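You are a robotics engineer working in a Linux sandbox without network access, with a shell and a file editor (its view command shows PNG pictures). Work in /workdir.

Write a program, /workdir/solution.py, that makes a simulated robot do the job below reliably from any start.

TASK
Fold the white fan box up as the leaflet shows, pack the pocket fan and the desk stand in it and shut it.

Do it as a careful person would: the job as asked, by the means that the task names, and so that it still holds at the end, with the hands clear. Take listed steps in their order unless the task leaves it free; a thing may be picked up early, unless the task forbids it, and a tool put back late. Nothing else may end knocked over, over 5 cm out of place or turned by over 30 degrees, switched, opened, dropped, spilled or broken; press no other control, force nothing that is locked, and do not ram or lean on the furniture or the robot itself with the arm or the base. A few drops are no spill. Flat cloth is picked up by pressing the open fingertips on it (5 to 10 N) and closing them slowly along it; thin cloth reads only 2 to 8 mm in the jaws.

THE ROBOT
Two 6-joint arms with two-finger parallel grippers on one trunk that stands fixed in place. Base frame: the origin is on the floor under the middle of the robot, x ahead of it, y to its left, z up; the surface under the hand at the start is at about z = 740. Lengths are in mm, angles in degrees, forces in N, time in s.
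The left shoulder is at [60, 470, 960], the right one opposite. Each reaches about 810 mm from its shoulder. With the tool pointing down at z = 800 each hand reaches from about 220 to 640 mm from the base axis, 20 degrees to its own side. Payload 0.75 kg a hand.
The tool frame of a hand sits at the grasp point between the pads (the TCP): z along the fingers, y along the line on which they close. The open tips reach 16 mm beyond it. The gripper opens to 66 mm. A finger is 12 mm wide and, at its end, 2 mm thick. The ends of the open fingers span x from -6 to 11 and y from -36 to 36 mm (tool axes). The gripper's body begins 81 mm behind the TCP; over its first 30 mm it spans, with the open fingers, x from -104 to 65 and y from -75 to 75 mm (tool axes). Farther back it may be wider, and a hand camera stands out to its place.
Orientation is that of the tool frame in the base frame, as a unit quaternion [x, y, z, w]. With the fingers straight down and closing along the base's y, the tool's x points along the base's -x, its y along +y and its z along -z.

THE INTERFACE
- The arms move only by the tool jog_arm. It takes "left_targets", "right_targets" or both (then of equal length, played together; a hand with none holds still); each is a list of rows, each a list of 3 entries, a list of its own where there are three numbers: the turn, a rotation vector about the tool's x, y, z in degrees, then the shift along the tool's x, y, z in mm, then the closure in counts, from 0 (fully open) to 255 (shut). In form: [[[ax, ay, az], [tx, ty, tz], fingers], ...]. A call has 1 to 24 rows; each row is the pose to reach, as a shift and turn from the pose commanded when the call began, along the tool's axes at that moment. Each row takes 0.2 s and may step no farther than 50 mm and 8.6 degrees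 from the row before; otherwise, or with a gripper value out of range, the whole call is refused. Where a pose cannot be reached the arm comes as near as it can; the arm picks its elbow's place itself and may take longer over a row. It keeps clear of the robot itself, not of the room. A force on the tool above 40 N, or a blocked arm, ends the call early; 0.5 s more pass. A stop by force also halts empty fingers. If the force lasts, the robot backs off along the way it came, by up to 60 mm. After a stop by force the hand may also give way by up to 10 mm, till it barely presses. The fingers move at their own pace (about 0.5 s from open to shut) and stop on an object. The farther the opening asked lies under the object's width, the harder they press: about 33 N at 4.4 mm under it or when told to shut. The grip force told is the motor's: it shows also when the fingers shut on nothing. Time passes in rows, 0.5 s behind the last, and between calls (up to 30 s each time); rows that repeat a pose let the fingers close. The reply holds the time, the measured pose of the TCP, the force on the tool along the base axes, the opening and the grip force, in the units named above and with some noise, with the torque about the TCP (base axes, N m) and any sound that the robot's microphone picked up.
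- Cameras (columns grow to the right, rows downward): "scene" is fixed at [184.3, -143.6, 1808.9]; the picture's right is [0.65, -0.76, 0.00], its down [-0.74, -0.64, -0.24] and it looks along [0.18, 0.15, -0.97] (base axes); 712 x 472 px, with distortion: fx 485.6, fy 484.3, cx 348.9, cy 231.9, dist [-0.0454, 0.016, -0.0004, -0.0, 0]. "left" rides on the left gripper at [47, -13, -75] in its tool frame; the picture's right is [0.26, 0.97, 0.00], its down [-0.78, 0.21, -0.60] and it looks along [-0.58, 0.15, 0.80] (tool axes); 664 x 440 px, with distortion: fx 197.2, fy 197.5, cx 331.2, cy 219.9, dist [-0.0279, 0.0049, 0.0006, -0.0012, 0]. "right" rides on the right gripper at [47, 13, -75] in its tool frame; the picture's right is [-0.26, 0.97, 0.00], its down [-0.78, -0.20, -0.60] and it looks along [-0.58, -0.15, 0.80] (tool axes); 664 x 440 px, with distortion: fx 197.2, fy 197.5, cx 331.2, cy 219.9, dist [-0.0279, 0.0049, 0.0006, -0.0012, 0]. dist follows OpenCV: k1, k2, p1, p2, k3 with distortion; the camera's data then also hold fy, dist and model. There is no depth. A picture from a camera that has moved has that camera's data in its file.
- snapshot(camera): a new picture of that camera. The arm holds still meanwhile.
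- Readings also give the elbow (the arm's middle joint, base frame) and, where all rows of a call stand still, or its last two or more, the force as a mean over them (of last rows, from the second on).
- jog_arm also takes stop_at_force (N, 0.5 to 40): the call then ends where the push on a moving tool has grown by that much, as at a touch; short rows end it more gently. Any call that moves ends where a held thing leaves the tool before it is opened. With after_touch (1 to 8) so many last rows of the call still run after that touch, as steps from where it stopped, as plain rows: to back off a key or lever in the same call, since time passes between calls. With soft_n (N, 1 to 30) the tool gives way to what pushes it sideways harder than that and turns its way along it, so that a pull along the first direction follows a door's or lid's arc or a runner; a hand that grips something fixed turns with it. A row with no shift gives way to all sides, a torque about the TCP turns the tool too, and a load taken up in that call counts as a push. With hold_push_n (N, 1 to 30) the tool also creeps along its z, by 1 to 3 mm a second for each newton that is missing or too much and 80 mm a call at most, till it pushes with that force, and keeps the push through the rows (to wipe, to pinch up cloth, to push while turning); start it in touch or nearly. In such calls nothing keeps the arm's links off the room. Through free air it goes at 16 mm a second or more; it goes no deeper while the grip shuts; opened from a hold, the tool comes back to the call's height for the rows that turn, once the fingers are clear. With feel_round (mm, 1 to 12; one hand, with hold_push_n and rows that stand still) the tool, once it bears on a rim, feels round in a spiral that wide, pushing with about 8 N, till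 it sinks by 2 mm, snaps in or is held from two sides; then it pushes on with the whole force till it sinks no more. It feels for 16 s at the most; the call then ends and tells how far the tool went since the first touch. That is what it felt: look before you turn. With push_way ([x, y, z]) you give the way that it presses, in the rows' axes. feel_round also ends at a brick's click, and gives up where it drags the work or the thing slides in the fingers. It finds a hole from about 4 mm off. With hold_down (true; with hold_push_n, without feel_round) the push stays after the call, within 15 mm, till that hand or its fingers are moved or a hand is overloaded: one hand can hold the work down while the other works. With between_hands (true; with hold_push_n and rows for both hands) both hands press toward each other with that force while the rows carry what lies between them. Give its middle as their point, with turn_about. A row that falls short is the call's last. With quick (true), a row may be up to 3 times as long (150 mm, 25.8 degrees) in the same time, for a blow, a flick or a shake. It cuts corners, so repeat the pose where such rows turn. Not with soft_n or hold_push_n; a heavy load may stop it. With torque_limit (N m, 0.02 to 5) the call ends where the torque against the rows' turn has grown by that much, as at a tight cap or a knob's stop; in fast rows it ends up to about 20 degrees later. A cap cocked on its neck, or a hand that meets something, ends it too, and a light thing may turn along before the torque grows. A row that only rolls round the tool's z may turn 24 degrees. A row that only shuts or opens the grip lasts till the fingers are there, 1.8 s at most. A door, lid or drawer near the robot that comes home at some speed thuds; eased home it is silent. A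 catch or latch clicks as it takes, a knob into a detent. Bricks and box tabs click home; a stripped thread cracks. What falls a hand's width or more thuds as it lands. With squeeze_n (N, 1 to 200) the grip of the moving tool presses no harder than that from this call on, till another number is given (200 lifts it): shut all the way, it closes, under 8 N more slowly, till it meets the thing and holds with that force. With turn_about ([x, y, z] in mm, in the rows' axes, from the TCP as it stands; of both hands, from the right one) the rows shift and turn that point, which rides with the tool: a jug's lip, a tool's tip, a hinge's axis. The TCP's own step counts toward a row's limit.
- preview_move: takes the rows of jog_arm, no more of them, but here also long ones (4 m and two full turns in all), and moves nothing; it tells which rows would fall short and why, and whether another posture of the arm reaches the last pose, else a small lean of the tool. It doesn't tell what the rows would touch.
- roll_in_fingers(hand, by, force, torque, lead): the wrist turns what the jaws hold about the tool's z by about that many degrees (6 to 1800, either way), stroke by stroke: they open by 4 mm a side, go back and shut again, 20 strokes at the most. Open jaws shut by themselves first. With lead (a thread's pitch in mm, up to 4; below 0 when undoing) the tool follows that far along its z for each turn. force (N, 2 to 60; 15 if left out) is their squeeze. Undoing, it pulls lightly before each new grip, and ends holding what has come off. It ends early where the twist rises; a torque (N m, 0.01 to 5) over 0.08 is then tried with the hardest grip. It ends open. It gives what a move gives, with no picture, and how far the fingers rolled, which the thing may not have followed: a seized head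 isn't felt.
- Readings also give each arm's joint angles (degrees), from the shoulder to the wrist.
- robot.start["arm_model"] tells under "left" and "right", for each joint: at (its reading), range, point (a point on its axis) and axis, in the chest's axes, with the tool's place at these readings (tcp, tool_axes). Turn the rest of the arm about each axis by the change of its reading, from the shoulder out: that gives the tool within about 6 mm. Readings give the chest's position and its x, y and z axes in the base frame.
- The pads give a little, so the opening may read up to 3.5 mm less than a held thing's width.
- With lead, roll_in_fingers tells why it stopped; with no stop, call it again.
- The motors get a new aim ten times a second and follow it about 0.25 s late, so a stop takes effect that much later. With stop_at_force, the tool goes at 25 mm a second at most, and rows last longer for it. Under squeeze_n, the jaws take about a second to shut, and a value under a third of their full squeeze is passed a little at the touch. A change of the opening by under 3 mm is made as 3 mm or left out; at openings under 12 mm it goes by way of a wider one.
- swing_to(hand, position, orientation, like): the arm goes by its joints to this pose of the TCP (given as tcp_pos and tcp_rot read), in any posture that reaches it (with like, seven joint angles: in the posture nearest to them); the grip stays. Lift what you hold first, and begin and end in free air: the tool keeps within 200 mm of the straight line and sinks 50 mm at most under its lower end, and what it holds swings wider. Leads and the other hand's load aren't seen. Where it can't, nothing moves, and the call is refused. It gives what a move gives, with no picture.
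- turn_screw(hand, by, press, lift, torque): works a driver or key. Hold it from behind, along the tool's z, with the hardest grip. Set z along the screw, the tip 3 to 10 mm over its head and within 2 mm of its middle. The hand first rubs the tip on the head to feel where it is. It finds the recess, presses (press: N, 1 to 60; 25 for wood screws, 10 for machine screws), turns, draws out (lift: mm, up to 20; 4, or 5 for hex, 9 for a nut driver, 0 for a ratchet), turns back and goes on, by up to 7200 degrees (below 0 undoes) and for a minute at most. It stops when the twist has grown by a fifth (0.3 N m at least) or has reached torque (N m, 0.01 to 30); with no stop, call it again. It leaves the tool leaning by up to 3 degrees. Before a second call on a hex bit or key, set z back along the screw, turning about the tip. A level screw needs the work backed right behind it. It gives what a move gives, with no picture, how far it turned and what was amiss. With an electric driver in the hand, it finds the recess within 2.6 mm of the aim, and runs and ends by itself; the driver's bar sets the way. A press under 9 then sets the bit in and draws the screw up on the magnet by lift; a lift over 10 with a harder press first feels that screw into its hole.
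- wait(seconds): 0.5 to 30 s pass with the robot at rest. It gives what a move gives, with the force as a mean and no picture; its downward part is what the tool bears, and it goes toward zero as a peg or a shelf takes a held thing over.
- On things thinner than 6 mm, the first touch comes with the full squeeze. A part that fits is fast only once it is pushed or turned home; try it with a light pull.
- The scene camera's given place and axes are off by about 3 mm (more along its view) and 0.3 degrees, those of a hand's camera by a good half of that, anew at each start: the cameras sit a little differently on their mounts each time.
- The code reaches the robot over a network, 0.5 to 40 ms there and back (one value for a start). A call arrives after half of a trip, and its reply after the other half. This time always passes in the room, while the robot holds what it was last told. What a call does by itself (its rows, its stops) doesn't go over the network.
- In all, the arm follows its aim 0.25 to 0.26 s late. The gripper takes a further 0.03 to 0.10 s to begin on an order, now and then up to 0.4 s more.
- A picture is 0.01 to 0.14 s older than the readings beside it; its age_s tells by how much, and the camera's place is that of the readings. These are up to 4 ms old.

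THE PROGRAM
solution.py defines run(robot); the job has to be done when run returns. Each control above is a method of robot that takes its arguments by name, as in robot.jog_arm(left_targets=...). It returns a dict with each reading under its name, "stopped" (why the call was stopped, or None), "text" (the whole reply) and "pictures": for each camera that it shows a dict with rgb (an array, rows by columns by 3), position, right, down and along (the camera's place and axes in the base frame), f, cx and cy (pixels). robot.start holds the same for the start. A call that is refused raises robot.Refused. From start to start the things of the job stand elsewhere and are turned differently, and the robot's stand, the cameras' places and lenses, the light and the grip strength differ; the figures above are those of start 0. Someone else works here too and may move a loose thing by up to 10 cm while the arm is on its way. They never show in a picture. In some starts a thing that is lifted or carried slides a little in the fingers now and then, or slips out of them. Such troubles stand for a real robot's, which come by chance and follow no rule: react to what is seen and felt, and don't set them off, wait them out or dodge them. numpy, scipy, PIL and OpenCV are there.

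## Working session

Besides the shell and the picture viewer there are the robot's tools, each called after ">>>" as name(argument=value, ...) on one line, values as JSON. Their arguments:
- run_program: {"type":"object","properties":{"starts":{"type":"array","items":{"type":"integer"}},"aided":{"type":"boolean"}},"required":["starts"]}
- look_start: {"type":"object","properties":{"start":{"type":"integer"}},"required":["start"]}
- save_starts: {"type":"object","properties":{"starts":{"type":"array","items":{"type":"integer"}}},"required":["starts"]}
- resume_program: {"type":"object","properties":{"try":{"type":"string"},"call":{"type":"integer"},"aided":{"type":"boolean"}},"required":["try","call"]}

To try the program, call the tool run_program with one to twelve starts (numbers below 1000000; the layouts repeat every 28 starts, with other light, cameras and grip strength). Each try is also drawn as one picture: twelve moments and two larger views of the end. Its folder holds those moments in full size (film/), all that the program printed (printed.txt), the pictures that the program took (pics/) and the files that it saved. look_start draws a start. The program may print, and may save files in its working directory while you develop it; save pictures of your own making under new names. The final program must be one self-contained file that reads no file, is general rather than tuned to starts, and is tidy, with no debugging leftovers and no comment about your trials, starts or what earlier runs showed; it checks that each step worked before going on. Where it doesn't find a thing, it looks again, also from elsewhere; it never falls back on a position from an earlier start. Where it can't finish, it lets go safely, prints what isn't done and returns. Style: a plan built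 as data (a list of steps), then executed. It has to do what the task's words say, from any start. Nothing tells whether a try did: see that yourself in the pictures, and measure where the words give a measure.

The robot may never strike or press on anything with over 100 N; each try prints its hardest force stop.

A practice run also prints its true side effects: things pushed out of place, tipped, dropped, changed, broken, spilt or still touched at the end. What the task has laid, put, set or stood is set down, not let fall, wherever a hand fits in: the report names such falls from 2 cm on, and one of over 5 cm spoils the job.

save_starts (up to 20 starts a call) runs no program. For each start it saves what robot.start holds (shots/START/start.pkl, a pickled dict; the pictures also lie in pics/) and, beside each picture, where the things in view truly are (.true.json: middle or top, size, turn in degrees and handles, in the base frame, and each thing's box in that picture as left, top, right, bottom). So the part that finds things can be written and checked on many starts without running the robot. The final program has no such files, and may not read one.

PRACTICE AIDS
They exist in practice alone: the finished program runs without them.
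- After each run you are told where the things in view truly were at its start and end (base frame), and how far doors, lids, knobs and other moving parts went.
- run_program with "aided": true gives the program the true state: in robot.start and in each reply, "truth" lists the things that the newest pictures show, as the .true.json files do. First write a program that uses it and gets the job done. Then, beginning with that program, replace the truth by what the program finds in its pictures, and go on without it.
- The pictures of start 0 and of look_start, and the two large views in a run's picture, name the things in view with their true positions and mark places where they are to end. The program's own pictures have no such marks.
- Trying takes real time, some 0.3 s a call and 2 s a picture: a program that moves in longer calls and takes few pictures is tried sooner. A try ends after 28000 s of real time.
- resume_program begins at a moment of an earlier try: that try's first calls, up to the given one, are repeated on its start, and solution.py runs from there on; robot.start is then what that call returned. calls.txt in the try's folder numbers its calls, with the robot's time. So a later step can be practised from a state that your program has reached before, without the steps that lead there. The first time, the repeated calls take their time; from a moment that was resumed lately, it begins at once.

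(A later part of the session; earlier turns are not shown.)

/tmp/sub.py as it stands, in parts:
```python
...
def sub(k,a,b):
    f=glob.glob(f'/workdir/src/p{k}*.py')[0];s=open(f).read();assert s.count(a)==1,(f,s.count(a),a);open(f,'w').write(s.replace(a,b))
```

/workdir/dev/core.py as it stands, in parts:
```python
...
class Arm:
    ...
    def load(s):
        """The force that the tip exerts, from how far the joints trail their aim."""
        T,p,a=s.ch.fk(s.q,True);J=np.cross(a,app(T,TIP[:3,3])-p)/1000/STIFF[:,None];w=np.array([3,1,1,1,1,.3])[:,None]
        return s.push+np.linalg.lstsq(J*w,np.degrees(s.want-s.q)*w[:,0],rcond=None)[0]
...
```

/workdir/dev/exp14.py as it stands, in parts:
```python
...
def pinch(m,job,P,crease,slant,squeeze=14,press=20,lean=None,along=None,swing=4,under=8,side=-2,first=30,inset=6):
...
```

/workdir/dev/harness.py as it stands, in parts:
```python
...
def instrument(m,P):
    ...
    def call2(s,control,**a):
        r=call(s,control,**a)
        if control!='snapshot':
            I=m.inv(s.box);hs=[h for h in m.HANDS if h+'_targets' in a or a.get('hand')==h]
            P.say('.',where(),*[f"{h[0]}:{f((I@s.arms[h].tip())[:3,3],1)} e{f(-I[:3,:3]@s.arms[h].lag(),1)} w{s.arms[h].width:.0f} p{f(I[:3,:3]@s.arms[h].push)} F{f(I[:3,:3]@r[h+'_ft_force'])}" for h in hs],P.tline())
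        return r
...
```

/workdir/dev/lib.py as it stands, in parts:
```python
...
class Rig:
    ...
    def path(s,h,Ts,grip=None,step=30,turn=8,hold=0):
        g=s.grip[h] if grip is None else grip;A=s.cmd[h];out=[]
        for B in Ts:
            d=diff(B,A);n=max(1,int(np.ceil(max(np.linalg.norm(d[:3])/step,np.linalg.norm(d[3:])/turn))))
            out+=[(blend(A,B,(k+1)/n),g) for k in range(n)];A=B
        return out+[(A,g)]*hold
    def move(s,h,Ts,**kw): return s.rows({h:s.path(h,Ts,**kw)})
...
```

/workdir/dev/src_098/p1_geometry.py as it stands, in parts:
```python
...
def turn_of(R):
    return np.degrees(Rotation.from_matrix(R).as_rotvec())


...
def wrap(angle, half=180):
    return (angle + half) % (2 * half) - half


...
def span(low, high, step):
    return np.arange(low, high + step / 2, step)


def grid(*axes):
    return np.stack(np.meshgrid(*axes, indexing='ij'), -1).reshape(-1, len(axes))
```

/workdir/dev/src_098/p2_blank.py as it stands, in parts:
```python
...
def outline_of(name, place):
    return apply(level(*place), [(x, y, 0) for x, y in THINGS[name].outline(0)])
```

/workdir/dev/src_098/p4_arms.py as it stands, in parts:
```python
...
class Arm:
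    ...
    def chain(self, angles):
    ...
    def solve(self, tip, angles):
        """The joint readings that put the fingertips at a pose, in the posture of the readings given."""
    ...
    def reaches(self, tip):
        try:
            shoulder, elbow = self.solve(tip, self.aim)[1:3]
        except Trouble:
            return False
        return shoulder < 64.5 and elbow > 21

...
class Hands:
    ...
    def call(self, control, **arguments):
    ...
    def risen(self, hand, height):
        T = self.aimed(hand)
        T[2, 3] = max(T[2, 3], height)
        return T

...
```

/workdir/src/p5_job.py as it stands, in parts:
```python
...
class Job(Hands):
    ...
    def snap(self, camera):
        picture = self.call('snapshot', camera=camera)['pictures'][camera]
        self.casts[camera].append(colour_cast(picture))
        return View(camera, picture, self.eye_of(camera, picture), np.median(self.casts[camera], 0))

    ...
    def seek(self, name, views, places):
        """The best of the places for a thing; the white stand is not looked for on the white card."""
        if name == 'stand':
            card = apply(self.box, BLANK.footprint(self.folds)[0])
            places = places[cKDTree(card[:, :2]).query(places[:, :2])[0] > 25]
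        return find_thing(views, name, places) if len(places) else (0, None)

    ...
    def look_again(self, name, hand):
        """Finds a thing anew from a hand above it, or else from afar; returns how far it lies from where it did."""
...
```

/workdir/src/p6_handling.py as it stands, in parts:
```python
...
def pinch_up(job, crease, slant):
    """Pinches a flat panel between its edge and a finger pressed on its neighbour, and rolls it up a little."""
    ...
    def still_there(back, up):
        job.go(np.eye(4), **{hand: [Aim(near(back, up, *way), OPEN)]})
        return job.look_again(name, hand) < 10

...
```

```bash
cd /workdir; python3 - <<'P'
import json,glob
for s in range(28):
    d={}
    for f in glob.glob(f'shots/{s}/pics/*.true.json')+glob.glob(f'shots/{s}/*.true.json'):
        j=json.load(open(f));j=j if isinstance(j,list) else j.get('things',j)
        for t in j:d[t['name']]=t
    print(s,*[f"{n[:6]}:{d[n]['centre'][0]:.0f},{d[n]['centre'][1]:.0f},{d[n].get('yaw',0):.0f}" if n in d else n[:6]+':?' for n in('white fan box','pocket fan','desk stand','leaflet')])
P
```

```text
0 white :358,27,155 pocket:408,374,-42 desk s:502,-345,-103 leafle:?
1 white :415,-42,178 pocket:498,366,101 desk s:467,-378,8 leafle:?
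2 white :375,-26,-167 pocket:323,261,-120 desk s:457,-394,88 leafle:?
3 white :313,-4,173 pocket:412,351,-97 desk s:410,-344,-180 leafle:662,-98,-91
4 white :406,70,172 pocket:342,328,158 desk s:384,-337,35 leafle:?
5 white :393,70,172 pocket:554,352,129 desk s:405,-326,-73 leafle:?
6 white :390,84,-176 pocket:424,479,21 desk s:328,-264,-4 leafle:?
7 white :398,30,155 pocket:339,436,62 desk s:518,-313,-59 leafle:?
8 white :402,-68,-172 pocket:485,255,-135 desk s:445,-427,-100 leafle:?
9 white :360,101,172 pocket:337,494,-70 desk s:287,-284,5 leafle:?
10 white :415,102,169 pocket:430,436,-28 desk s:379,-247,49 leafle:?
11 white :346,77,-159 pocket:369,431,-66 desk s:326,-314,-51 leafle:?
12 white :364,-69,-166 pocket:417,321,-161 desk s:325,-441,179 leafle:?
13 white :311,88,-178 pocket:387,384,178 desk s:432,-239,55 leafle:673,9,-89
14 white :364,-93,171 pocket:349,266,-75 desk s:295,-491,-172 leafle:?
15 white :397,-40,176 pocket:479,234,-149 desk s:344,-408,71 leafle:?
16 white :391,-114,-171 pocket:446,211,-7 desk s:584,-444,8 leafle:?
17 white :320,18,-166 pocket:363,432,5 desk s:279,-333,45 leafle:?
18 white :392,46,157 pocket:364,386,12 desk s:379,-304,-30 leafle:?
19 white :420,-34,166 pocket:429,339,-102 desk s:354,-409,-20 leafle:?
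20 white :460,93,178 pocket:526,389,-54 desk s:445,-369,-51 leafle:?
21 white :393,94,-178 pocket:329,394,43 desk s:471,-259,-125 leafle:?
22 white :445,54,167 pocket:448,418,18 desk s:614,-264,168 leafle:?
23 white :365,71,161 pocket:458,481,44 desk s:254,-334,-101 leafle:?
24 white :372,142,178 pocket:439,398,20 desk s:363,-226,-158 leafle:?
25 white :361,31,-151 pocket:391,262,-177 desk s:436,-385,-117 leafle:?
26 white :351,115,172 pocket:359,373,18 desk s:255,-240,155 leafle:?
27 white :391,-27,-161 pocket:373,242,13 desk s:337,-467,166 leafle:?
```

```bash
cd /workdir; cat dev/sub.py; python3 - <<'P'
import sys;sys.path.insert(0,'dev')
from sub import sub
sub(4,'''    def lean_for(self''','''    def can_pass(self, hand, tips):
        """Whether an arm reaches these poses in the base frame without stretching or meeting the robot itself."""
        arm = self.arms[hand]
        if not all(map(arm.reaches, tips)):
            return False
        rows = [row_for(inv(arm.ordered) @ arm.chain(arm.solve(tip, arm.aim))[0], 0) for tip in tips]
        return 'fall short' not in self.call('preview_move', **{hand + '_targets': rows})['text']

    def lean_for(self''')
sub(4,'''                moves = [(inv(arm.ordered) @ fine[k][i][0], fine[k][i][1]) for k in part]
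                options[hand + '_targets'] = [[turn_of(T[:3, :3]).tolist(), T[:3, 3].tolist(), int(round(closure))]
                                              for T, closure in moves]
''','''                options[hand + '_targets'] = [row_for(inv(arm.ordered) @ fine[k][i][0], fine[k][i][1]) for k in part]
''')
sub(4,'''class Hands:''','''def row_for(move, closure):
    return [turn_of(move[:3, :3]).tolist(), move[:3, 3].tolist(), int(round(closure))]


class Hands:''')
sub(5,'''    def look_again(self, name, hand):
        """Finds a thing anew from a hand above it, or else from afar; returns how far it lies from where it did."""
        before = self.places[name]
        near = before + grid(span(-130, 130, 10), span(-130, 130, 10), THINGS[name].turns)
        score, place = self.seek(name, [self.snap(hand)], near)
        if score < THINGS[name].clear_score - .1:
''','''    def still_lies(self, name, hand, close=False):
        """Looks for a thing from a hand above it and notes its place; from close by, too little shows to refine that."""
        before = self.places[name]
        near = before + grid(span(-130, 130, 10), span(-130, 130, 10), THINGS[name].turns)
        score, place = self.seek(name, [self.snap(hand)], near)
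        shift = np.abs(outline_of(name, place) - outline_of(name, before)).max()
        if close and score > .35 and shift < 24:
            return True
        if score < THINGS[name].clear_score - .1:
''')
sub(5,'''            return np.inf
        self.places[name] = place
        return np.abs(outline_of(name, place) - outline_of(name, before)).max()
''','''            return False
        self.places[name] = place
        return shift < 10
''')
sub(6,'''        return job.look_again(name, hand) < 10
''','''        return job.still_lies(name, hand, close=up < 50)
''')
sub(6,'''        facings = [wrap(job.places[name][2] + 20, 90) - 20] if name == 'fan' else [50, 75, 20]
        ways = [(facing, lean) for lean in span(least_lean, 50, 5) for facing in facings]
        way = next((way for way in ways if all(arm.reaches(near(*at, *way)) for at in ((45, 110), (0, 110), (0, 0)))), ways[0])
        job.go(**{hand: [job.risen(hand, 110)]})
        if still_there(45, 110) and still_there(15, 62) and still_there(0, 28):
            break
''','''        facings = [wrap(job.places[name][2] + 20, 90) - 20] if name == 'fan' else [50, 75, 20, 100, 125, 150]
        ways = [(facing, lean) for lean in span(least_lean, 50, 5) for facing in facings]
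        job.go(**{hand: [job.risen(hand, 110)]})
        way = next((way for way in ways if job.can_pass(hand, [near(*at, *way) for at in (*APPROACH, (0, 0), (0, 110))])), ways[0])
        if all(still_there(*at) for at in APPROACH):
            break
''')
sub(6,'''FLAP_V = 52
''','''# How far before and above its grip a hand stops to look at the thing.
APPROACH = (45, 110), (15, 62), (0, 28)
FLAP_V = 52
''')
sub(6,'''Pinch = namedtuple('Pinch', 'along lean slant roll opening', defaults=[OPEN])''','''Pinch = namedtuple('Pinch', 'along lean slant roll opening squeeze', defaults=[OPEN, 14])''')
sub(6,'''WING = Pinch(0, 15, 2.9, 34),''','''WING = Pinch(0, 15, 2.9, 34, squeeze=17),''')
sub(6,'''SPRING_SET = .575
''','''# Degrees of slant and newtons of squeeze that are added to a pinch, try after try.
PINCH_TRIES = (0, 0), (0, 5), (.6, 2), (-.5, 5)
SPRING_SET = .575
''')
sub(6,'''def pinch_up(job, crease, slant):''','''def pinch_up(job, crease, slant, squeeze):''')
sub(6,'''(along, lean, _, roll, opening) = crease.hand''','''(along, lean, _, roll, opening, _) = crease.hand''')
sub(6,'''crease.length - 8, squeeze=14)''','''crease.length - 8, squeeze=squeeze)''')
sub(6,'''    for change in (0, .6, -.5, 1.1, None):''','''    for change in (*PINCH_TRIES, None):''')
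sub(6,'''crease.pinch.slant + change)''','''crease.pinch.slant + change[0], crease.pinch.squeeze + change[1])''')
P
grep -n "look_again" src/*; sed -n '/^def raise_front/,/^def on_wall/p' src/p6*; dev/go ""
```

```text
import glob
def sub(k,a,b):
    f=glob.glob(f'/workdir/src/p{k}*.py')[0];s=open(f).read();assert s.count(a)==1,(f,s.count(a),a);open(f,'w').write(s.replace(a,b))
def raise_front(job, u=30):
    """Bends the front wall up against the ears with the outer finger under the creased inner wall."""
    def at(v, z, push=(0, 0)):
        return Aim(finger_at((u, v, z), attitude(0, 5, -27), 1), OPEN, np.r_[0, push])

    def under(front):
        point, angle = on_inner(front, 5, 72, 10)
        return at(*point, np.interp(front, [0, 30, 90], [11, 9, 8]) * unit(angle + 75))

    hold(job, 'right', *BASE_HOLDER)
    v, z = inner_edge(job)
    job.go(left=[at(v + 12, 110)])
    job.glance('left')
    job.go(step=12, left=[at(v + 12, z + 5), at(v + 4, z - 8), at(140, 10), at(130, 10)])
    job.follow(5, left=[under(front) for front in (0, 8, 16, 26, 38, 50, 62, 74, 83, 87)])
    job.go(step=10, left=[under(front)._replace(push=(0, 0, 0)) for front in (75, 60, 48)] + [at(125, 55), at(135, 115)])
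    job.folds['front'] = 45
    job.lift_off('right')


def on_wall(v, z, push=(0, 0), width=OPEN):
```

```bash
cd /workdir; python3 - <<'P'
import sys;sys.path.insert(0,'dev')
from sub import sub
sub(7,'''        except Trouble as trouble:
            amiss = str(trouble)''','''        except (Trouble, np.linalg.LinAlgError) as trouble:
            amiss = str(trouble)''')
P
cp -r src dev/src_108
```

```text
(no output)
```

>>> run_program(starts=[23,24,25,26,27,12], aided=true)

```text
start 23: the program ran to its end; ended at 859 s after 556 calls; force stops 0; side effects: none; picture: runs/108_start23/film.png
truly, at the start (base frame, mm): white fan box middle [365.0, 71.0, 741.0], turned 161.0 degrees; pocket fan middle [458.0, 481.0, 751.0], turned 44.0 degrees; white fan box inside top [365.0, 69.0, 743.0], turned 161.0 degrees; desk stand middle [254.0, -334.0, 748.0], turned -101.0 degrees; white fan box lid middle [307.0, -95.0, 741.0], turned to -0.0 degrees (shut 90.0, open 0.0); white fan box lid flap middle [280.0, -172.0, 741.0], turned to -0.0 degrees (shut 90.0, open 0.0); white fan box back wall middle [335.0, -15.0, 741.0], turned to -0.0 degrees (shut 90.0, open 0.0); white fan box left lid wing middle [440.0, -145.0, 741.0], turned to 0.0 degrees (shut 90.0, open 0.0); white fan box inner wall middle [415.0, 212.0, 741.0], turned to -0.0 degrees (shut 90.0, open 0.0); white fan box left back ear middle [480.0, -65.0, 741.0], turned to 0.0 degrees (shut 90.0, open 0.0); white fan box wall top middle [405.0, 185.0, 741.0], turned to -0.0 degrees (shut 90.0, open 0.0); white fan box right lid wing middle [173.0, -51.0, 741.0], turned to 0.0 degrees (shut 90.0, open 0.0); white fan box front wall middle [396.0, 157.0, 741.0], turned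 to -0.0 degrees (shut 90.0, open 0.0); white fan box right back ear middle [191.0, 37.0, 741.0], turned to 0.0 degrees (shut 90.0, open 0.0); white fan box left side middle [510.0, 20.0, 741.0], turned to 0.0 degrees (shut 90.0, open 0.0); white fan box right front ear middle [251.0, 206.0, 741.0], turned to -0.0 degrees (shut 90.0, open 0.0)
truly, at the end (base frame, mm): white fan box middle [397.0, 29.0, 742.0], turned -171.0 degrees; pocket fan middle [458.0, 481.0, 751.0], turned 44.0 degrees; white fan box inside top [397.0, 27.0, 743.0], turned -171.0 degrees; desk stand middle [254.0, -334.0, 748.0], turned -101.0 degrees; white fan box wall top middle [387.0, 89.0, 795.0], turned to 87.9 degrees (shut 90.0, open 0.0); white fan box front wall middle [387.0, 93.0, 768.0], turned to 89.5 degrees (shut 90.0, open 0.0); white fan box inner wall middle [388.0, 86.0, 769.0], turned to 91.3 degrees (shut 90.0, open 0.0); white fan box lid flap middle [437.0, -212.0, 762.0], turned to 65.6 degrees (shut 90.0, open 0.0); white fan box lid middle [426.0, -145.0, 741.0], turned to 0.1 degrees (shut 90.0, open 0.0); white fan box left lid wing middle [544.0, -128.0, 761.0], turned to 97.5 degrees (shut 90.0, open 0.0); white fan box right lid wing middle [308.0, -167.0, 761.0], turned to 97.3 degrees (shut 90.0, open 0.0); white fan box left side middle [522.0, 50.0, 768.0], turned to 89.2 degrees (shut 90.0, open 0.0); white fan box right side middle [272.0, 9.0, 768.0], turned to 89.2 degrees (shut 90.0, open 0.0); white fan box left back ear middle [503.0, -14.0, 769.0], turned to 91.5 degrees (shut 90.0, open 0.0); white fan box right back ear middle [311.0, -46.0, 769.0], turned to 90.9 degrees (shut 90.0, open 0.0); white fan box back wall middle [412.0, -60.0,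 742.0], turned to -0.2 degrees (shut 90.0, open 0.0)
truly, parts that move: white fan box lid turns from 90 (shut) to 0 (open) degrees: -0 at the start, -0.3 to 4.1 on the way, 0.1 at the end; white fan box lid flap turns from 90 (shut) to 0 (open) degrees: -0 at the start, -0 to 116.7 on the way, 65.6 at the end; white fan box back wall turns from 90 (shut) to 0 (open) degrees: -0 at the start, -0.2 to 2.4 on the way, -0.2 at the end; white fan box left lid wing turns from 90 (shut) to 0 (open) degrees: 0 at the start, 0 to 170.7 on the way, 97.5 at the end; white fan box inner wall turns from 90 (shut) to 0 (open) degrees: -0 at the start, -0 to 125 on the way, 91.3 at the end; white fan box left back ear turns from 90 (shut) to 0 (open) degrees: 0 at the start, -29.3 to 161.4 on the way, 91.5 at the end; white fan box wall top turns from 90 (shut) to 0 (open) degrees: -0 at the start, -0.1 to 90 on the way, 87.9 at the end; white fan box right lid wing turns from 90 (shut) to 0 (open) degrees: 0 at the start, 0 to 169.4 on the way, 97.3 at the end

start 24: the program ran to its end; ended at 47 s after 41 calls; force stops 0; side effects: none; picture: runs/108_start24/film.png
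truly, at the start (base frame, mm): white fan box middle [372.0, 142.0, 741.0], turned 178.0 degrees; pocket fan middle [439.0, 398.0, 751.0], turned 20.0 degrees; white fan box inside top [372.0, 141.0, 743.0], turned 178.0 degrees; desk stand middle [363.0, -226.0, 748.0], turned -158.0 degrees; white fan box inner wall middle [378.0, 292.0, 741.0], turned to -0.0 degrees (shut 90.0, open 0.0); white fan box wall top middle [377.0, 263.0, 741.0], turned to -0.0 degrees (shut 90.0, open 0.0); white fan box front wall middle [376.0, 233.0, 741.0], turned to -0.0 degrees (shut 90.0, open 0.0); white fan box right lid wing middle [223.0, -31.0, 741.0], turned to 0.0 degrees (shut 90.0, open 0.0); white fan box lid middle [365.0, -34.0, 741.0], turned to -0.0 degrees (shut 90.0, open 0.0); white fan box back wall middle [368.0, 52.0, 741.0], turned to -0.0 degrees (shut 90.0, open 0.0); white fan box lid flap middle [362.0, -115.0, 741.0], turned to -0.0 degrees (shut 90.0, open 0.0); white fan box right back ear middle [215.0, 59.0, 741.0], turned to 0.0 degrees (shut 90.0, open 0.0); white fan box right front ear middle [223.0, 238.0, 741.0], turned to -0.0 degrees (shut 90.0, open 0.0); white fan box left front ear middle [528.0, 226.0, 741.0], turned to -0.0 degrees (shut 90.0, open 0.0); white fan box right side middle [219.0, 149.0, 741.0], turned to 0.0 degrees (shut 90.0, open 0.0); white fan box left lid wing middle [506.0, -42.0, 741.0], turned to 0.0 degrees (shut 90.0, open 0.0)
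truly, at the end (base frame, mm): white fan box middle [372.0, 142.0, 741.0], turned 178.0 degrees; pocket fan middle [439.0, 398.0, 751.0], turned 20.0 degrees; white fan box inside top [372.0, 141.0, 743.0], turned 178.0 degrees; desk stand middle [363.0, -226.0, 748.0], turned -158.0 degrees; white fan box wall top middle [377.0, 263.0, 741.0], turned to -0.0 degrees (shut 90.0, open 0.0); white fan box front wall middle [376.0, 233.0, 741.0], turned to -0.0 degrees (shut 90.0, open 0.0); white fan box inner wall middle [378.0, 292.0, 741.0], turned to -0.0 degrees (shut 90.0, open 0.0); white fan box back wall middle [368.0, 52.0, 741.0], turned to -0.0 degrees (shut 90.0, open 0.0); white fan box lid middle [365.0, -34.0, 741.0], turned to -0.0 degrees (shut 90.0, open 0.0); white fan box lid flap middle [362.0, -115.0, 741.0], turned to -0.0 degrees (shut 90.0, open 0.0); white fan box left front ear middle [528.0, 226.0, 741.0], turned to -0.0 degrees (shut 90.0, open 0.0); white fan box right front ear middle [223.0, 238.0, 741.0], turned to -0.0 degrees (shut 90.0, open 0.0); white fan box right back ear middle [215.0, 59.0, 741.0], turned to 0.0 degrees (shut 90.0, open 0.0); white fan box right lid wing middle [223.0, -31.0, 741.0], turned to 0.0 degrees (shut 90.0, open 0.0); white fan box left back ear middle [521.0, 46.0, 741.0], turned to 0.0 degrees (shut 90.0, open 0.0); white fan box left lid wing middle [506.0, -42.0, 741.0], turned to 0.0 degrees (shut 90.0, open 0.0)
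truly, parts that move: white fan box inner wall turns from 90 (shut) to 0 (open) degrees: -0 at the start, -0 to -0 on the way, -0 at the end; white fan box wall top turns from 90 (shut) to 0 (open) degrees: -0 at the start, -0 to -0 on the way, -0 at the end; white fan box front wall turns from 90 (shut) to 0 (open) degrees: -0 at the start, -0 to -0 on the way, -0 at the end; white fan box right lid wing turns from 90 (shut) to 0 (open) degrees: 0 at the start, 0 to 0 on the way, 0 at the end; white fan box lid turns from 90 (shut) to 0 (open) degrees: -0 at the start, -0 to -0 on the way, -0 at the end; white fan box back wall turns from 90 (shut) to 0 (open) degrees: -0 at the start, -0 to -0 on the way, -0 at the end; white fan box lid flap turns from 90 (shut) to 0 (open) degrees: -0 at the start, -0 to -0 on the way, -0 at the end; white fan box right back ear turns from 90 (shut) to 0 (open) degrees: 0 at the start, 0 to 0 on the way, 0 at the end

start 25: the program ran to its end; ended at 48 s after 41 calls; force stops 0; side effects: none; picture: runs/108_start25/film.png
truly, at the start (base frame, mm): white fan box middle [361.0, 31.0, 741.0], turned -151.0 degrees; pocket fan middle [391.0, 262.0, 751.0], turned -177.0 degrees; white fan box inside top [362.0, 29.0, 743.0], turned -151.0 degrees; desk stand middle [436.0, -385.0, 748.0], turned -117.0 degrees; white fan box right back ear middle [272.0, -123.0, 741.0], turned to 0.0 degrees (shut 90.0, open 0.0); white fan box right lid wing middle [326.0, -195.0, 741.0], turned to 0.0 degrees (shut 90.0, open 0.0); white fan box back wall middle [406.0, -48.0, 741.0], turned to -0.0 degrees (shut 90.0, open 0.0); white fan box right side middle [228.0, -44.0, 741.0], turned to 0.0 degrees (shut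 90.0, open 0.0); white fan box lid middle [448.0, -123.0, 741.0], turned to -0.0 degrees (shut 90.0, open 0.0); white fan box lid flap middle [488.0, -193.0, 741.0], turned to -0.0 degrees (shut 90.0, open 0.0); white fan box right front ear middle [184.0, 34.0, 741.0], turned to -0.0 degrees (shut 90.0, open 0.0); white fan box front wall middle [317.0, 110.0, 741.0], turned to -0.0 degrees (shut 90.0, open 0.0); white fan box wall top middle [302.0, 136.0, 741.0], turned to -0.0 degrees (shut 90.0, open 0.0); white fan box inner wall middle [287.0, 161.0, 741.0], turned to -0.0 degrees (shut 90.0, open 0.0); white fan box left lid wing middle [572.0, -56.0, 741.0], turned to 0.0 degrees (shut 90.0, open 0.0); white fan box left back ear middle [539.0, 28.0, 741.0], turned to 0.0 degrees (shut 90.0, open 0.0)
truly, at the end (base frame, mm): white fan box middle [361.0, 31.0, 741.0], turned -151.0 degrees; pocket fan middle [391.0, 262.0, 751.0], turned -177.0 degrees; white fan box inside top [362.0, 29.0, 743.0], turned -151.0 degrees; desk stand middle [436.0, -385.0, 748.0], turned -117.0 degrees; white fan box wall top middle [302.0, 136.0, 741.0], turned to -0.0 degrees (shut 90.0, open 0.0); white fan box front wall middle [317.0, 110.0, 741.0], turned to -0.0 degrees (shut 90.0, open 0.0); white fan box back wall middle [406.0, -48.0, 741.0], turned to -0.0 degrees (shut 90.0, open 0.0); white fan box inner wall middle [287.0, 161.0, 741.0], turned to -0.0 degrees (shut 90.0, open 0.0); white fan box lid middle [448.0, -123.0, 741.0], turned to -0.0 degrees (shut 90.0, open 0.0); white fan box left front ear middle [450.0, 184.0, 741.0], turned to -0.0 degrees (shut 90.0, open 0.0); white fan box right back ear middle [272.0, -123.0, 741.0], turned to 0.0 degrees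 (shut 90.0, open 0.0); white fan box right lid wing middle [326.0, -195.0, 741.0], turned to 0.0 degrees (shut 90.0, open 0.0); white fan box lid flap middle [488.0, -193.0, 741.0], turned to -0.0 degrees (shut 90.0, open 0.0); white fan box left side middle [495.0, 106.0, 741.0], turned to 0.0 degrees (shut 90.0, open 0.0); white fan box right front ear middle [184.0, 34.0, 741.0], turned to -0.0 degrees (shut 90.0, open 0.0); white fan box right side middle [228.0, -44.0, 741.0], turned to 0.0 degrees (shut 90.0, open 0.0)
truly, parts that move: white fan box right back ear turns from 90 (shut) to 0 (open) degrees: 0 at the start, 0 to 0 on the way, 0 at the end; white fan box right lid wing turns from 90 (shut) to 0 (open) degrees: 0 at the start, 0 to 0 on the way, 0 at the end; white fan box back wall turns from 90 (shut) to 0 (open) degrees: -0 at the start, -0 to -0 on the way, -0 at the end; white fan box right side turns from 90 (shut) to 0 (open) degrees: 0 at the start, 0 to 0 on the way, 0 at the end; white fan box lid turns from 90 (shut) to 0 (open) degrees: -0 at the start, -0 to -0 on the way, -0 at the end; white fan box lid flap turns from 90 (shut) to 0 (open) degrees: -0 at the start, -0 to -0 on the way, -0 at the end; white fan box right front ear turns from 90 (shut) to 0 (open) degrees: -0 at the start, -0 to -0 on the way, -0 at the end; white fan box front wall turns from 90 (shut) to 0 (open) degrees: -0 at the start, -0 to -0 on the way, -0 at the end

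start 26: the program ran to its end; ended at 47 s after 41 calls; force stops 0; side effects: none; picture: runs/108_start26/film.png
truly, at the start (base frame, mm): white fan box middle [351.0, 115.0, 741.0], turned 172.0 degrees; pocket fan middle [359.0, 373.0, 751.0], turned 18.0 degrees; white fan box inside top [351.0, 113.0, 743.0], turned 172.0 degrees; desk stand middle [255.0, -240.0, 748.0], turned 155.0 degrees; white fan box inner wall middle [373.0, 263.0, 741.0], turned to -0.0 degrees (shut 90.0, open 0.0); white fan box wall top middle [369.0, 234.0, 741.0], turned to -0.0 degrees (shut 90.0, open 0.0); white fan box front wall middle [364.0, 205.0, 741.0], turned to -0.0 degrees (shut 90.0, open 0.0); white fan box lid middle [325.0, -60.0, 741.0], turned to -0.0 degrees (shut 90.0, open 0.0); white fan box back wall middle [337.0, 25.0, 741.0], turned to -0.0 degrees (shut 90.0, open 0.0); white fan box right lid wing middle [184.0, -42.0, 741.0], turned to 0.0 degrees (shut 90.0, open 0.0); white fan box right back ear middle [186.0, 48.0, 741.0], turned to 0.0 degrees (shut 90.0, open 0.0); white fan box lid flap middle [313.0, -140.0, 741.0], turned to -0.0 degrees (shut 90.0, open 0.0); white fan box right front ear middle [213.0, 226.0, 741.0], turned to -0.0 degrees (shut 90.0, open 0.0); white fan box left front ear middle [516.0, 181.0, 741.0], turned to -0.0 degrees (shut 90.0, open 0.0); white fan box right side middle [199.0, 137.0, 741.0], turned to 0.0 degrees (shut 90.0, open 0.0); white fan box left lid wing middle [464.0, -83.0, 741.0], turned to 0.0 degrees (shut 90.0, open 0.0)
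truly, at the end (base frame, mm): white fan box middle [351.0, 115.0, 741.0], turned 172.0 degrees; pocket fan middle [359.0, 373.0, 751.0], turned 18.0 degrees; white fan box inside top [351.0, 113.0, 743.0], turned 172.0 degrees; desk stand middle [255.0, -240.0, 748.0], turned 155.0 degrees; white fan box wall top middle [369.0, 234.0, 741.0], turned to -0.0 degrees (shut 90.0, open 0.0); white fan box front wall middle [364.0, 205.0, 741.0], turned to -0.0 degrees (shut 90.0, open 0.0); white fan box back wall middle [337.0, 25.0, 741.0], turned to -0.0 degrees (shut 90.0, open 0.0); white fan box inner wall middle [373.0, 263.0, 741.0], turned to -0.0 degrees (shut 90.0, open 0.0); white fan box lid middle [325.0, -60.0, 741.0], turned to -0.0 degrees (shut 90.0, open 0.0); white fan box lid flap middle [313.0, -140.0, 741.0], turned to -0.0 degrees (shut 90.0, open 0.0); white fan box right front ear middle [213.0, 226.0, 741.0], turned to -0.0 degrees (shut 90.0, open 0.0); white fan box left back ear middle [489.0, 3.0, 741.0], turned to 0.0 degrees (shut 90.0, open 0.0); white fan box left front ear middle [516.0, 181.0, 741.0], turned to -0.0 degrees (shut 90.0, open 0.0); white fan box right back ear middle [186.0, 48.0, 741.0], turned to 0.0 degrees (shut 90.0, open 0.0); white fan box left lid wing middle [464.0, -83.0, 741.0], turned to 0.0 degrees (shut 90.0, open 0.0); white fan box right lid wing middle [184.0, -42.0, 741.0], turned to 0.0 degrees (shut 90.0, open 0.0)
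truly, parts that move: white fan box inner wall turns from 90 (shut) to 0 (open) degrees: -0 at the start, -0 to -0 on the way, -0 at the end; white fan box wall top turns from 90 (shut) to 0 (open) degrees: -0 at the start, -0 to -0 on the way, -0 at the end; white fan box front wall turns from 90 (shut) to 0 (open) degrees: -0 at the start, -0 to -0 on the way, -0 at the end; white fan box lid turns from 90 (shut) to 0 (open) degrees: -0 at the start, -0 to -0 on the way, -0 at the end; white fan box back wall turns from 90 (shut) to 0 (open) degrees: -0 at the start, -0 to -0 on the way, -0 at the end; white fan box right lid wing turns from 90 (shut) to 0 (open) degrees: 0 at the start, 0 to 0 on the way, 0 at the end; white fan box right back ear turns from 90 (shut) to 0 (open) degrees: 0 at the start, 0 to 0 on the way, 0 at the end; white fan box lid flap turns from 90 (shut) to 0 (open) degrees: -0 at the start, -0 to -0 on the way, -0 at the end

start 27: the program ran to its end; ended at 48 s after 41 calls; force stops 0; side effects: none; picture: runs/108_start27/film.png
truly, at the start (base frame, mm): white fan box middle [391.0, -27.0, 741.0], turned -161.0 degrees; pocket fan middle [373.0, 242.0, 751.0], turned 13.0 degrees; white fan box inside top [391.0, -28.0, 743.0], turned -161.0 degrees; desk stand middle [337.0, -467.0, 748.0], turned 166.0 degrees; white fan box inner wall middle [341.0, 115.0, 741.0], turned to -0.0 degrees (shut 90.0, open 0.0); white fan box wall top middle [351.0, 87.0, 741.0], turned to -0.0 degrees (shut 90.0, open 0.0); white fan box front wall middle [361.0, 59.0, 741.0], turned to -0.0 degrees (shut 90.0, open 0.0); white fan box right front ear middle [217.0, 8.0, 741.0], turned to -0.0 degrees (shut 90.0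, open 0.0); white fan box right back ear middle [276.0, -162.0, 741.0], turned to 0.0 degrees (shut 90.0, open 0.0); white fan box right lid wing middle [316.0, -243.0, 741.0], turned to 0.0 degrees (shut 90.0, open 0.0); white fan box left front ear middle [505.0, 109.0, 741.0], turned to -0.0 degrees (shut 90.0, open 0.0); white fan box right side middle [246.0, -77.0, 741.0], turned to 0.0 degrees (shut 90.0, open 0.0); white fan box back wall middle [421.0, -112.0, 741.0], turned to -0.0 degrees (shut 90.0, open 0.0); white fan box lid middle [449.0, -193.0, 741.0], turned to -0.0 degrees (shut 90.0, open 0.0); white fan box left side middle [535.0, 24.0, 741.0], turned to 0.0 degrees (shut 90.0, open 0.0); white fan box lid flap middle [475.0, -270.0, 741.0], turned to -0.0 degrees (shut 90.0, open 0.0)
truly, at the end (base frame, mm): white fan box middle [391.0, -27.0, 741.0], turned -161.0 degrees; pocket fan middle [373.0, 242.0, 751.0], turned 13.0 degrees; white fan box inside top [391.0, -28.0, 743.0], turned -161.0 degrees; desk stand middle [337.0, -467.0, 748.0], turned 166.0 degrees; white fan box wall top middle [351.0, 87.0, 741.0], turned to -0.0 degrees (shut 90.0, open 0.0); white fan box front wall middle [361.0, 59.0, 741.0], turned to -0.0 degrees (shut 90.0, open 0.0); white fan box inner wall middle [341.0, 115.0, 741.0], turned to -0.0 degrees (shut 90.0, open 0.0); white fan box back wall middle [421.0, -112.0, 741.0], turned to -0.0 degrees (shut 90.0, open 0.0); white fan box lid middle [449.0, -193.0, 741.0], turned to -0.0 degrees (shut 90.0, open 0.0); white fan box lid flap middle [475.0, -270.0, 741.0], turned to -0.0 degrees (shut 90.0, open 0.0); white fan box left front ear middle [505.0, 109.0, 741.0], turned to -0.0 degrees (shut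 90.0, open 0.0); white fan box right front ear middle [217.0, 8.0, 741.0], turned to -0.0 degrees (shut 90.0, open 0.0); white fan box left back ear middle [565.0, -61.0, 741.0], turned to 0.0 degrees (shut 90.0, open 0.0); white fan box right back ear middle [276.0, -162.0, 741.0], turned to 0.0 degrees (shut 90.0, open 0.0); white fan box left lid wing middle [583.0, -149.0, 741.0], turned to 0.0 degrees (shut 90.0, open 0.0); white fan box right lid wing middle [316.0, -243.0, 741.0], turned to 0.0 degrees (shut 90.0, open 0.0)
truly, parts that move: white fan box inner wall turns from 90 (shut) to 0 (open) degrees: -0 at the start, -0 to -0 on the way, -0 at the end; white fan box wall top turns from 90 (shut) to 0 (open) degrees: -0 at the start, -0 to -0 on the way, -0 at the end; white fan box front wall turns from 90 (shut) to 0 (open) degrees: -0 at the start, -0 to -0 on the way, -0 at the end; white fan box right front ear turns from 90 (shut) to 0 (open) degrees: -0 at the start, -0 to -0 on the way, -0 at the end; white fan box right back ear turns from 90 (shut) to 0 (open) degrees: 0 at the start, 0 to 0 on the way, 0 at the end; white fan box right lid wing turns from 90 (shut) to 0 (open) degrees: 0 at the start, 0 to 0 on the way, 0 at the end; white fan box left front ear turns from 90 (shut) to 0 (open) degrees: -0 at the start, -0 to -0 on the way, -0 at the end; white fan box right side turns from 90 (shut) to 0 (open) degrees: 0 at the start, 0 to 0 on the way, 0 at the end

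start 12: the program ran to its end; ended at 869 s after 565 calls; force stops 1, the hardest at 40 N; side effects: none; picture: runs/108_start12/film.png
truly, at the start (base frame, mm): white fan box middle [364.0, -69.0, 741.0], turned -166.0 degrees; pocket fan middle [417.0, 321.0, 751.0], turned -161.0 degrees; white fan box inside top [364.0, -71.0, 743.0], turned -166.0 degrees; desk stand middle [325.0, -441.0, 748.0], turned 179.0 degrees; white fan box lid middle [408.0, -240.0, 741.0], turned to -0.0 degrees (shut 90.0, open 0.0); white fan box back wall middle [386.0, -157.0, 741.0], turned to -0.0 degrees (shut 90.0, open 0.0); white fan box right lid wing middle [271.0, -278.0, 741.0], turned to 0.0 degrees (shut 90.0, open 0.0); white fan box inner wall middle [326.0, 76.0, 741.0], turned to -0.0 degrees (shut 90.0, open 0.0); white fan box wall top middle [333.0, 48.0, 741.0], turned to -0.0 degrees (shut 90.0, open 0.0); white fan box right back ear middle [238.0, -194.0, 741.0], turned to 0.0 degrees (shut 90.0, open 0.0); white fan box front wall middle [341.0, 19.0, 741.0], turned to -0.0 degrees (shut 90.0, open 0.0); white fan box lid flap middle [428.0, -318.0, 741.0], turned to -0.0 degrees (shut 90.0, open 0.0); white fan box right front ear middle [193.0, -20.0, 741.0], turned to -0.0 degrees (shut 90.0, open 0.0); white fan box right side middle [215.0, -107.0, 741.0], turned to 0.0 degrees (shut 90.0, open 0.0); white fan box left lid wing middle [545.0, -207.0, 741.0], turned to 0.0 degrees (shut 90.0, open 0.0); white fan box left back ear middle [534.0, -118.0, 741.0], turned to 0.0 degrees (shut 90.0, open 0.0)
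truly, at the end (base frame, mm): white fan box middle [399.0, 27.0, 742.0], turned -170.0 degrees; pocket fan middle [417.0, 321.0, 751.0], turned -161.0 degrees; white fan box inside top [400.0, 26.0, 743.0], turned -170.0 degrees; desk stand middle [325.0, -441.0, 748.0], turned 179.0 degrees; white fan box wall top middle [389.0, 87.0, 795.0], turned to 89.8 degrees (shut 90.0, open 0.0); white fan box lid flap middle [442.0, -213.0, 762.0], turned to 65.2 degrees (shut 90.0, open 0.0); white fan box front wall middle [388.0, 91.0, 768.0], turned to 89.5 degrees (shut 90.0, open 0.0); white fan box inner wall middle [389.0, 84.0, 769.0], turned to 89.4 degrees (shut 90.0, open 0.0); white fan box lid middle [430.0, -146.0, 742.0], turned to 0.2 degrees (shut 90.0, open 0.0); white fan box right lid wing middle [313.0, -170.0, 761.0], turned to 97.9 degrees (shut 90.0, open 0.0); white fan box left lid wing middle [548.0, -129.0, 761.0], turned to 99.2 degrees (shut 90.0, open 0.0); white fan box left side middle [524.0, 49.0, 768.0], turned to 89.7 degrees (shut 90.0, open 0.0); white fan box right side middle [275.0, 5.0, 768.0], turned to 89.7 degrees (shut 90.0, open 0.0); white fan box left back ear middle [506.0, -15.0, 768.0], turned to 91.3 degrees (shut 90.0, open 0.0); white fan box right back ear middle [314.0, -50.0, 768.0], turned to 88.5 degrees (shut 90.0, open 0.0); white fan box back wall middle [415.0, -62.0, 742.0], turned to -0.3 degrees (shut 90.0, open 0.0)
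truly, parts that move: white fan box lid turns from 90 (shut) to 0 (open) degrees: -0 at the start, -0.1 to 5.2 on the way, 0.2 at the end; white fan box back wall turns from 90 (shut) to 0 (open) degrees: -0 at the start, -0.3 to 1.6 on the way, -0.3 at the end; white fan box right lid wing turns from 90 (shut) to 0 (open) degrees: 0 at the start, 0 to 170.3 on the way, 97.9 at the end; white fan box inner wall turns from 90 (shut) to 0 (open) degrees: -0 at the start, -0 to 135.4 on the way, 89.4 at the end; white fan box wall top turns from 90 (shut) to 0 (open) degrees: -0 at the start, -0 to 93.9 on the way, 89.8 at the end; white fan box right back ear turns from 90 (shut) to 0 (open) degrees: 0 at the start, -22.4 to 157.9 on the way, 88.5 at the end; white fan box front wall turns from 90 (shut) to 0 (open) degrees: -0 at the start, -0.1 to 90.7 on the way, 89.5 at the end; white fan box lid flap turns from 90 (shut) to 0 (open) degrees: -0 at the start, -0 to 116.2 on the way, 65.2 at the end
```

```bash
cd /workdir; dev/s 108
```

```text
## 108_start12 FAIL 0@0 1@39 2@43 3@117 4@171 5@202 6@222 7@241 8@259 9@274 10@289 11@327 12@350 13@372 14@416 15@469 16@517 17@563
   [2] 84 !! trouble pinch_up:129 stopped in row 2 (right hand): the force on the tool passed its limit at 40 N (the readings are from after the stop); the commanded pose is now
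   [17] 565 !! CRASH hand, [near(*at, *way) for at in (*APPROACH, (0, 0), (0, 110))])), ways[0])
## 108_start23 FAIL 0@0 1@39 2@43 3@93 4@148 5@177 6@195 7@214 8@233 9@248 10@263 11@304 12@327 13@349 14@393 15@427 16@475 17@554
   [10] 278 !! trouble pinch_up:126 stopped in row 7 (left hand): the held thing left the tool; the commanded pose is now the measured one
   [17] 556 !! CRASH hand, [near(*at, *way) for at in (*APPROACH, (0, 0), (0, 110))])), ways[0])
## 108_start24 FAIL 0@0 1@39
   [1] 41 !! CRASH and, [near(*at, *way) for at in (*APPROACH, (0, 0), (0, 110))])), ways[0])
## 108_start25 FAIL 0@0 1@39
   [1] 41 !! CRASH hand, [near(*at, *way) for at in (*APPROACH, (0, 0), (0, 110))])), ways[0])
## 108_start26 FAIL 0@0 1@39
   [1] 41 !! CRASH and, [near(*at, *way) for at in (*APPROACH, (0, 0), (0, 110))])), ways[0])
## 108_start27 FAIL 0@0 1@39
   [1] 41 !! CRASH hand, [near(*at, *way) for at in (*APPROACH, (0, 0), (0, 110))])), ways[0])
```

```bash
cd /workdir; tail -9 runs/108_start24/out.txt | cut -c1-200; sed -i "s/if control!='snapshot':/if control not in('snapshot','preview_move'):/" dev/harness.py; sed -n 116,134p src/p6*; grep -E "^(27[5-9]|28[0-4]) " runs/108_start23/out.txt | cut -c1-200;  grep -E "^(7[0-9]|8[0-5]) " runs/108_start12/out.txt | cut -c1-200; dev/go "resume='108_start23',first=17"
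```

```text
                                       ~~~~~~~~~~~~^^^^^^^^^^^^^^^^^^^^^^^^^^^^^^^^^^^^^^^^^^^^^^^^^^^^^^^^^^^^^^^^^
  File "/workdir/src/p4_arms.py", line 272, in can_pass
    return 'fall short' not in self.call('preview_move', **{hand + '_targets': rows})['text']
                               ~~~~~~~~~^^^^^^^^^^^^^^^^^^^^^^^^^^^^^^^^^^^^^^^^^^^^^
  File "/workdir/dev/harness.py", line 41, in call2
    P.say('.',where(),*[f"{h[0]}:{f((I@s.arms[h].tip())[:3,3],1)} e{f(-I[:3,:3]@s.arms[h].lag(),1)} w{s.arms[h].width:.0f} p{f(I[:3,:3]@s.arms[h].push)} F{f(I[:3,:3]@r[h+'_ft_force'])}" for h in hs],P
                                                                                                                                                                      ~^^^^^^^^^^^^^^^
KeyError: 'right_ft_force'

    go(at(slant, x, CARD, opening), pushing(0, 0, -6), step=3)
    go(Aim(None, crease.length + 1, (-3, 0, -6)), rest=3, squeeze=30)
    width = arm.width
    x = (inv(job.box @ level(*crease.place, z=0)) @ arm.tip())[0, 3] - width / 2
    try:
        go(Aim(at(slant, x, CARD + 1.5, width), None, (0, 0, -10)), Aim(at(slant, x, CARD, width), None, (0, 0, -15)),
           pushing(0, 0, -20))
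        job.grip(hand, crease.length - 8, squeeze=squeeze)
        go(*[Aim(at(tilt, x, CARD, width), None, (-2, 0, -20)) for tilt in (-8, -roll)], swing=4)
        job.wait(2)
        go(at(-.75 * roll, x, CARD, width), at(-roll / 2, x, CARD, width), pushing(0, 0, 0), step=6, swing=5)
    except Slipped:
        pass
    go(*[Aim(at(-roll / 2, x - 8, 6, OPEN), OPEN, (0, 0, 0))] * 3, at(-roll / 2, x - 8, 25, OPEN), at(0, x - 8, 70, OPEN),
       step=4, squeeze=200)


def bend_over(job, crease, angle, peak):
    """Bends a panel that stands at angle on to peak with the outer finger, and keeps it there a while."""
275 . pinch_up:123 l:-30.4,149.0,1.2 e-0.4,-0.0,-0.3 w53 p0,0,-20 F-7,6,32 | 403,31,741,-7
276 . pinch_up:124 l:-29.8,143.1,19.6 e0.2,1.1,-1.3 w48 p0,-2,-20 F-8,8,26 | 403,31,741,-7 inner=40 rim=6
277 . pinch_up:125 | 403,31,741,-7
278 >> stopped in row 7 (left hand): the held thing left the tool; the commanded pose is now the measured one
278 . pinch_up:126 l:-30.5,150.4,13.1 e-0.5,3.2,0.6 w44 p0,0,0 F-2,3,2 | 403,31,741,-7 inner=24 rim=0
278 !! trouble pinch_up:126 stopped in row 7 (left hand): the held thing left the tool; the commanded pose is now the measured one
279 . pinch_up:129 l:-30.0,147.0,69.3 e-0.0,-0.5,-0.7 w66 p0,0,0 F8,-6,-4 | 403,29,742,-7 inner=19
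280 . survey:83 l:-0.1,108.8,165.8 e-0.1,-1.2,-4.2 w66 p0,0,0 F-7,3,-0 | 403,29,742,-7
282 survey  405.3,27.1,-6.7 d 0.7,-2.0,-0.1 n403 s0.87 err 2.3,-1.9,0.3 inner*=17/19 Nbe=95/91
283 . hold:9 r:-25.0,-46.8,115.1 e0.0,1.7,-1.3 w6 p0,0,0 F-0,1,-6 | 403,29,742,-7
284 glance right 406.7,27.1,-6.5 d 1.4,0.2,0.2 n151 s0.89 err 3.7,-1.9,0.5
70 . pinch_up:111 l:150.8,28.8,95.1 e-1.9,-1.7,-0.5 w66 p0,0,0 F-11,7,1 | 335,29,741,-7
71 glance left 336.4,27.7,-7.0 d 2.1,-2.0,0.3 n109 s0.94 err 1.4,-1.3,0.0
72 . pinch_up:113 l:151.9,29.0,23.9 e-0.8,-1.4,-1.8 w66 p0,0,0 F-8,6,2 | 335,29,741,-7
73 . pinch_up:114 l:153.3,28.9,11.4 e0.5,-1.6,0.7 w66 p0,0,0 F-10,6,2 | 335,29,741,-7
74 . pinch_up:115 l:154.6,28.6,11.6 e1.9,-1.9,1.0 w66 p0,0,0 F11,-7,-2 | 335,29,741,-7
75 . pinch_up:115 l:152.2,31.0,8.3 e-0.6,0.5,-2.4 w66 p0,0,0 F11,-9,-5 | 335,29,741,-7
76 . pinch_up:115 l:153.9,29.8,12.0 e1.1,-0.7,1.4 w66 p0,0,0 F9,-6,-5 | 335,29,741,-7
77 . pinch_up:116 l:154.8,29.0,4.7 e2.1,-1.5,1.2 w66 p0,0,-6 F-8,4,10 | 335,29,741,-7
78 . pinch_up:117 l:153.8,28.3,4.6 e1.0,-2.2,1.1 w54 p-3,0,-6 F0,1,12 | 335,29,741,-7
79 . pinch_up:121 l:153.9,28.4,4.6 e0.0,-2.1,0.9 w54 p0,0,-20 F-5,4,25 | 335,29,741,-7
80 . pinch_up:123 l:154.3,28.4,4.5 e0.5,-2.0,0.7 w50 p0,0,-20 F1,-1,24 | 335,29,741,-7
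81 . pinch_up:124 l:146.6,33.0,18.3 e-2.5,2.5,0.1 w49 p-2,0,-20 F9,-4,14 | 334,30,741,-7 Fs=32
82 . pinch_up:125 | 334,30,741,-7
83 . pinch_up:126 l:153.4,30.7,13.2 e1.1,0.2,1.3 w46 p0,0,0 F-7,5,2 | 334,30,741,-7 Fs=12
84 >> stopped in row 2 (right hand): the force on the tool passed its limit at 40 N (the readings are from after the stop); the commanded pose is now the measured one
84 . pinch_up:129 l:154.0,31.1,16.9 e2.3,0.7,-55.2 w66 p0,0,0 F-8,4,2 | 335,31,741,-7
84 !! trouble pinch_up:129 stopped in row 2 (right hand): the force on the tool passed its limit at 40 N (the readings are from after the stop); the commanded pose is now the measured one
85 . let_go:45 l:154.3,30.9,17.1 e0.3,-0.2,0.2 w66 p0,0,0 F-6,5,2 r:-46.5,-8.3,5.9 e-0.0,0.1,0.2 w5 p0,0,0 F1,1,1 | 335,31,741,-7
108_start23 554
```

>>> resume_program(try="108_start23", call=554, aided=true)

```text
start 23: the program ran to its end; ended at 1044 s after 129 calls; force stops 0; side effects: none; picture: runs/109_start23/film.png
truly, at the start (base frame, mm): white fan box middle [365.0, 71.0, 741.0], turned 161.0 degrees; pocket fan middle [458.0, 481.0, 751.0], turned 44.0 degrees; white fan box inside top [365.0, 69.0, 743.0], turned 161.0 degrees; desk stand middle [254.0, -334.0, 748.0], turned -101.0 degrees; white fan box lid middle [307.0, -95.0, 741.0], turned to -0.0 degrees (shut 90.0, open 0.0); white fan box lid flap middle [280.0, -172.0, 741.0], turned to -0.0 degrees (shut 90.0, open 0.0); white fan box back wall middle [335.0, -15.0, 741.0], turned to -0.0 degrees (shut 90.0, open 0.0); white fan box left lid wing middle [440.0, -145.0, 741.0], turned to 0.0 degrees (shut 90.0, open 0.0); white fan box inner wall middle [415.0, 212.0, 741.0], turned to -0.0 degrees (shut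 90.0, open 0.0); white fan box left back ear middle [480.0, -65.0, 741.0], turned to 0.0 degrees (shut 90.0, open 0.0); white fan box wall top middle [405.0, 185.0, 741.0], turned to -0.0 degrees (shut 90.0, open 0.0); white fan box right lid wing middle [173.0, -51.0, 741.0], turned to 0.0 degrees (shut 90.0, open 0.0); white fan box front wall middle [396.0, 157.0, 741.0], turned to -0.0 degrees (shut 90.0, open 0.0); white fan box right back ear middle [191.0, 37.0, 741.0], turned to 0.0 degrees (shut 90.0, open 0.0); white fan box left side middle [510.0, 20.0, 741.0], turned to 0.0 degrees (shut 90.0, open 0.0); white fan box right front ear middle [251.0, 206.0, 741.0], turned to -0.0 degrees (shut 90.0, open 0.0)
truly, at the end (base frame, mm): white fan box middle [401.0, 26.0, 741.0], turned -172.0 degrees; white fan box wall top middle [392.0, 87.0, 795.0], turned to 87.4 degrees (shut 90.0, open 0.0); white fan box front wall middle [391.0, 90.0, 768.0], turned to 89.5 degrees (shut 90.0, open 0.0); white fan box inner wall middle [392.0, 83.0, 769.0], turned to 91.8 degrees (shut 90.0, open 0.0); white fan box lid flap middle [393.0, 78.0, 766.0], turned to 84.4 degrees (shut 90.0, open 0.0); white fan box right back ear middle [313.0, -48.0, 768.0], turned to 89.6 degrees (shut 90.0, open 0.0); white fan box back wall middle [410.0, -38.0, 768.0], turned to 87.8 degrees (shut 90.0, open 0.0); white fan box lid middle [402.0, 19.0, 791.0], turned to 95.4 degrees (shut 90.0, open 0.0); white fan box right side middle [275.0, 8.0, 768.0], turned to 89.8 degrees (shut 90.0, open 0.0)
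truly, parts that move: white fan box lid turns from 90 (shut) to 0 (open) degrees: -0 at the start, -0.3 to 95.4 on the way, 95.4 at the end; white fan box lid flap turns from 90 (shut) to 0 (open) degrees: -0 at the start, -0 to 116.7 on the way, 84.4 at the end; white fan box back wall turns from 90 (shut) to 0 (open) degrees: -0 at the start, -0.2 to 90.5 on the way, 87.8 at the end; white fan box left lid wing turns from 90 (shut) to 0 (open) degrees: 0 at the start, 0 to 170.7 on the way, 97 at the end; white fan box inner wall turns from 90 (shut) to 0 (open) degrees: -0 at the start, -0 to 125 on the way, 91.8 at the end; white fan box left back ear turns from 90 (shut) to 0 (open) degrees: 0 at the start, -29.3 to 161.4 on the way, 89.6 at the end; white fan box wall top turns from 90 (shut) to 0 (open) degrees: -0 at the start, -0.1 to 90 on the way, 87.4 at the end; white fan box right lid wing turns from 90 (shut) to 0 (open) degrees: 0 at the start, 0 to 169.4 on the way, 96.9 at the end
```

```bash
cd /workdir; dev/s 109; grep find runs/109*/out.txt; dev/go ""
```

```text
## 109_start23 DONE 17@554 18@583 19@611 20@632
558 find fan 1 0.96 461,478,44 true 458,481,44
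560 find fan 1 0.80 461,479,44 true 458,481,44
562 find fan 1 0.78 469,489,40 true 458,481,44
579 find fan 3 0.71 388,7,-2 true 384,9,-2
590 find stand 1 1.00 254,-336,0 true 254,-334,-101
592 find stand 1 1.00 254,-336,0 true 254,-334,-101
594 find stand 1 0.99 253,-335,0 true 254,-334,-101
```

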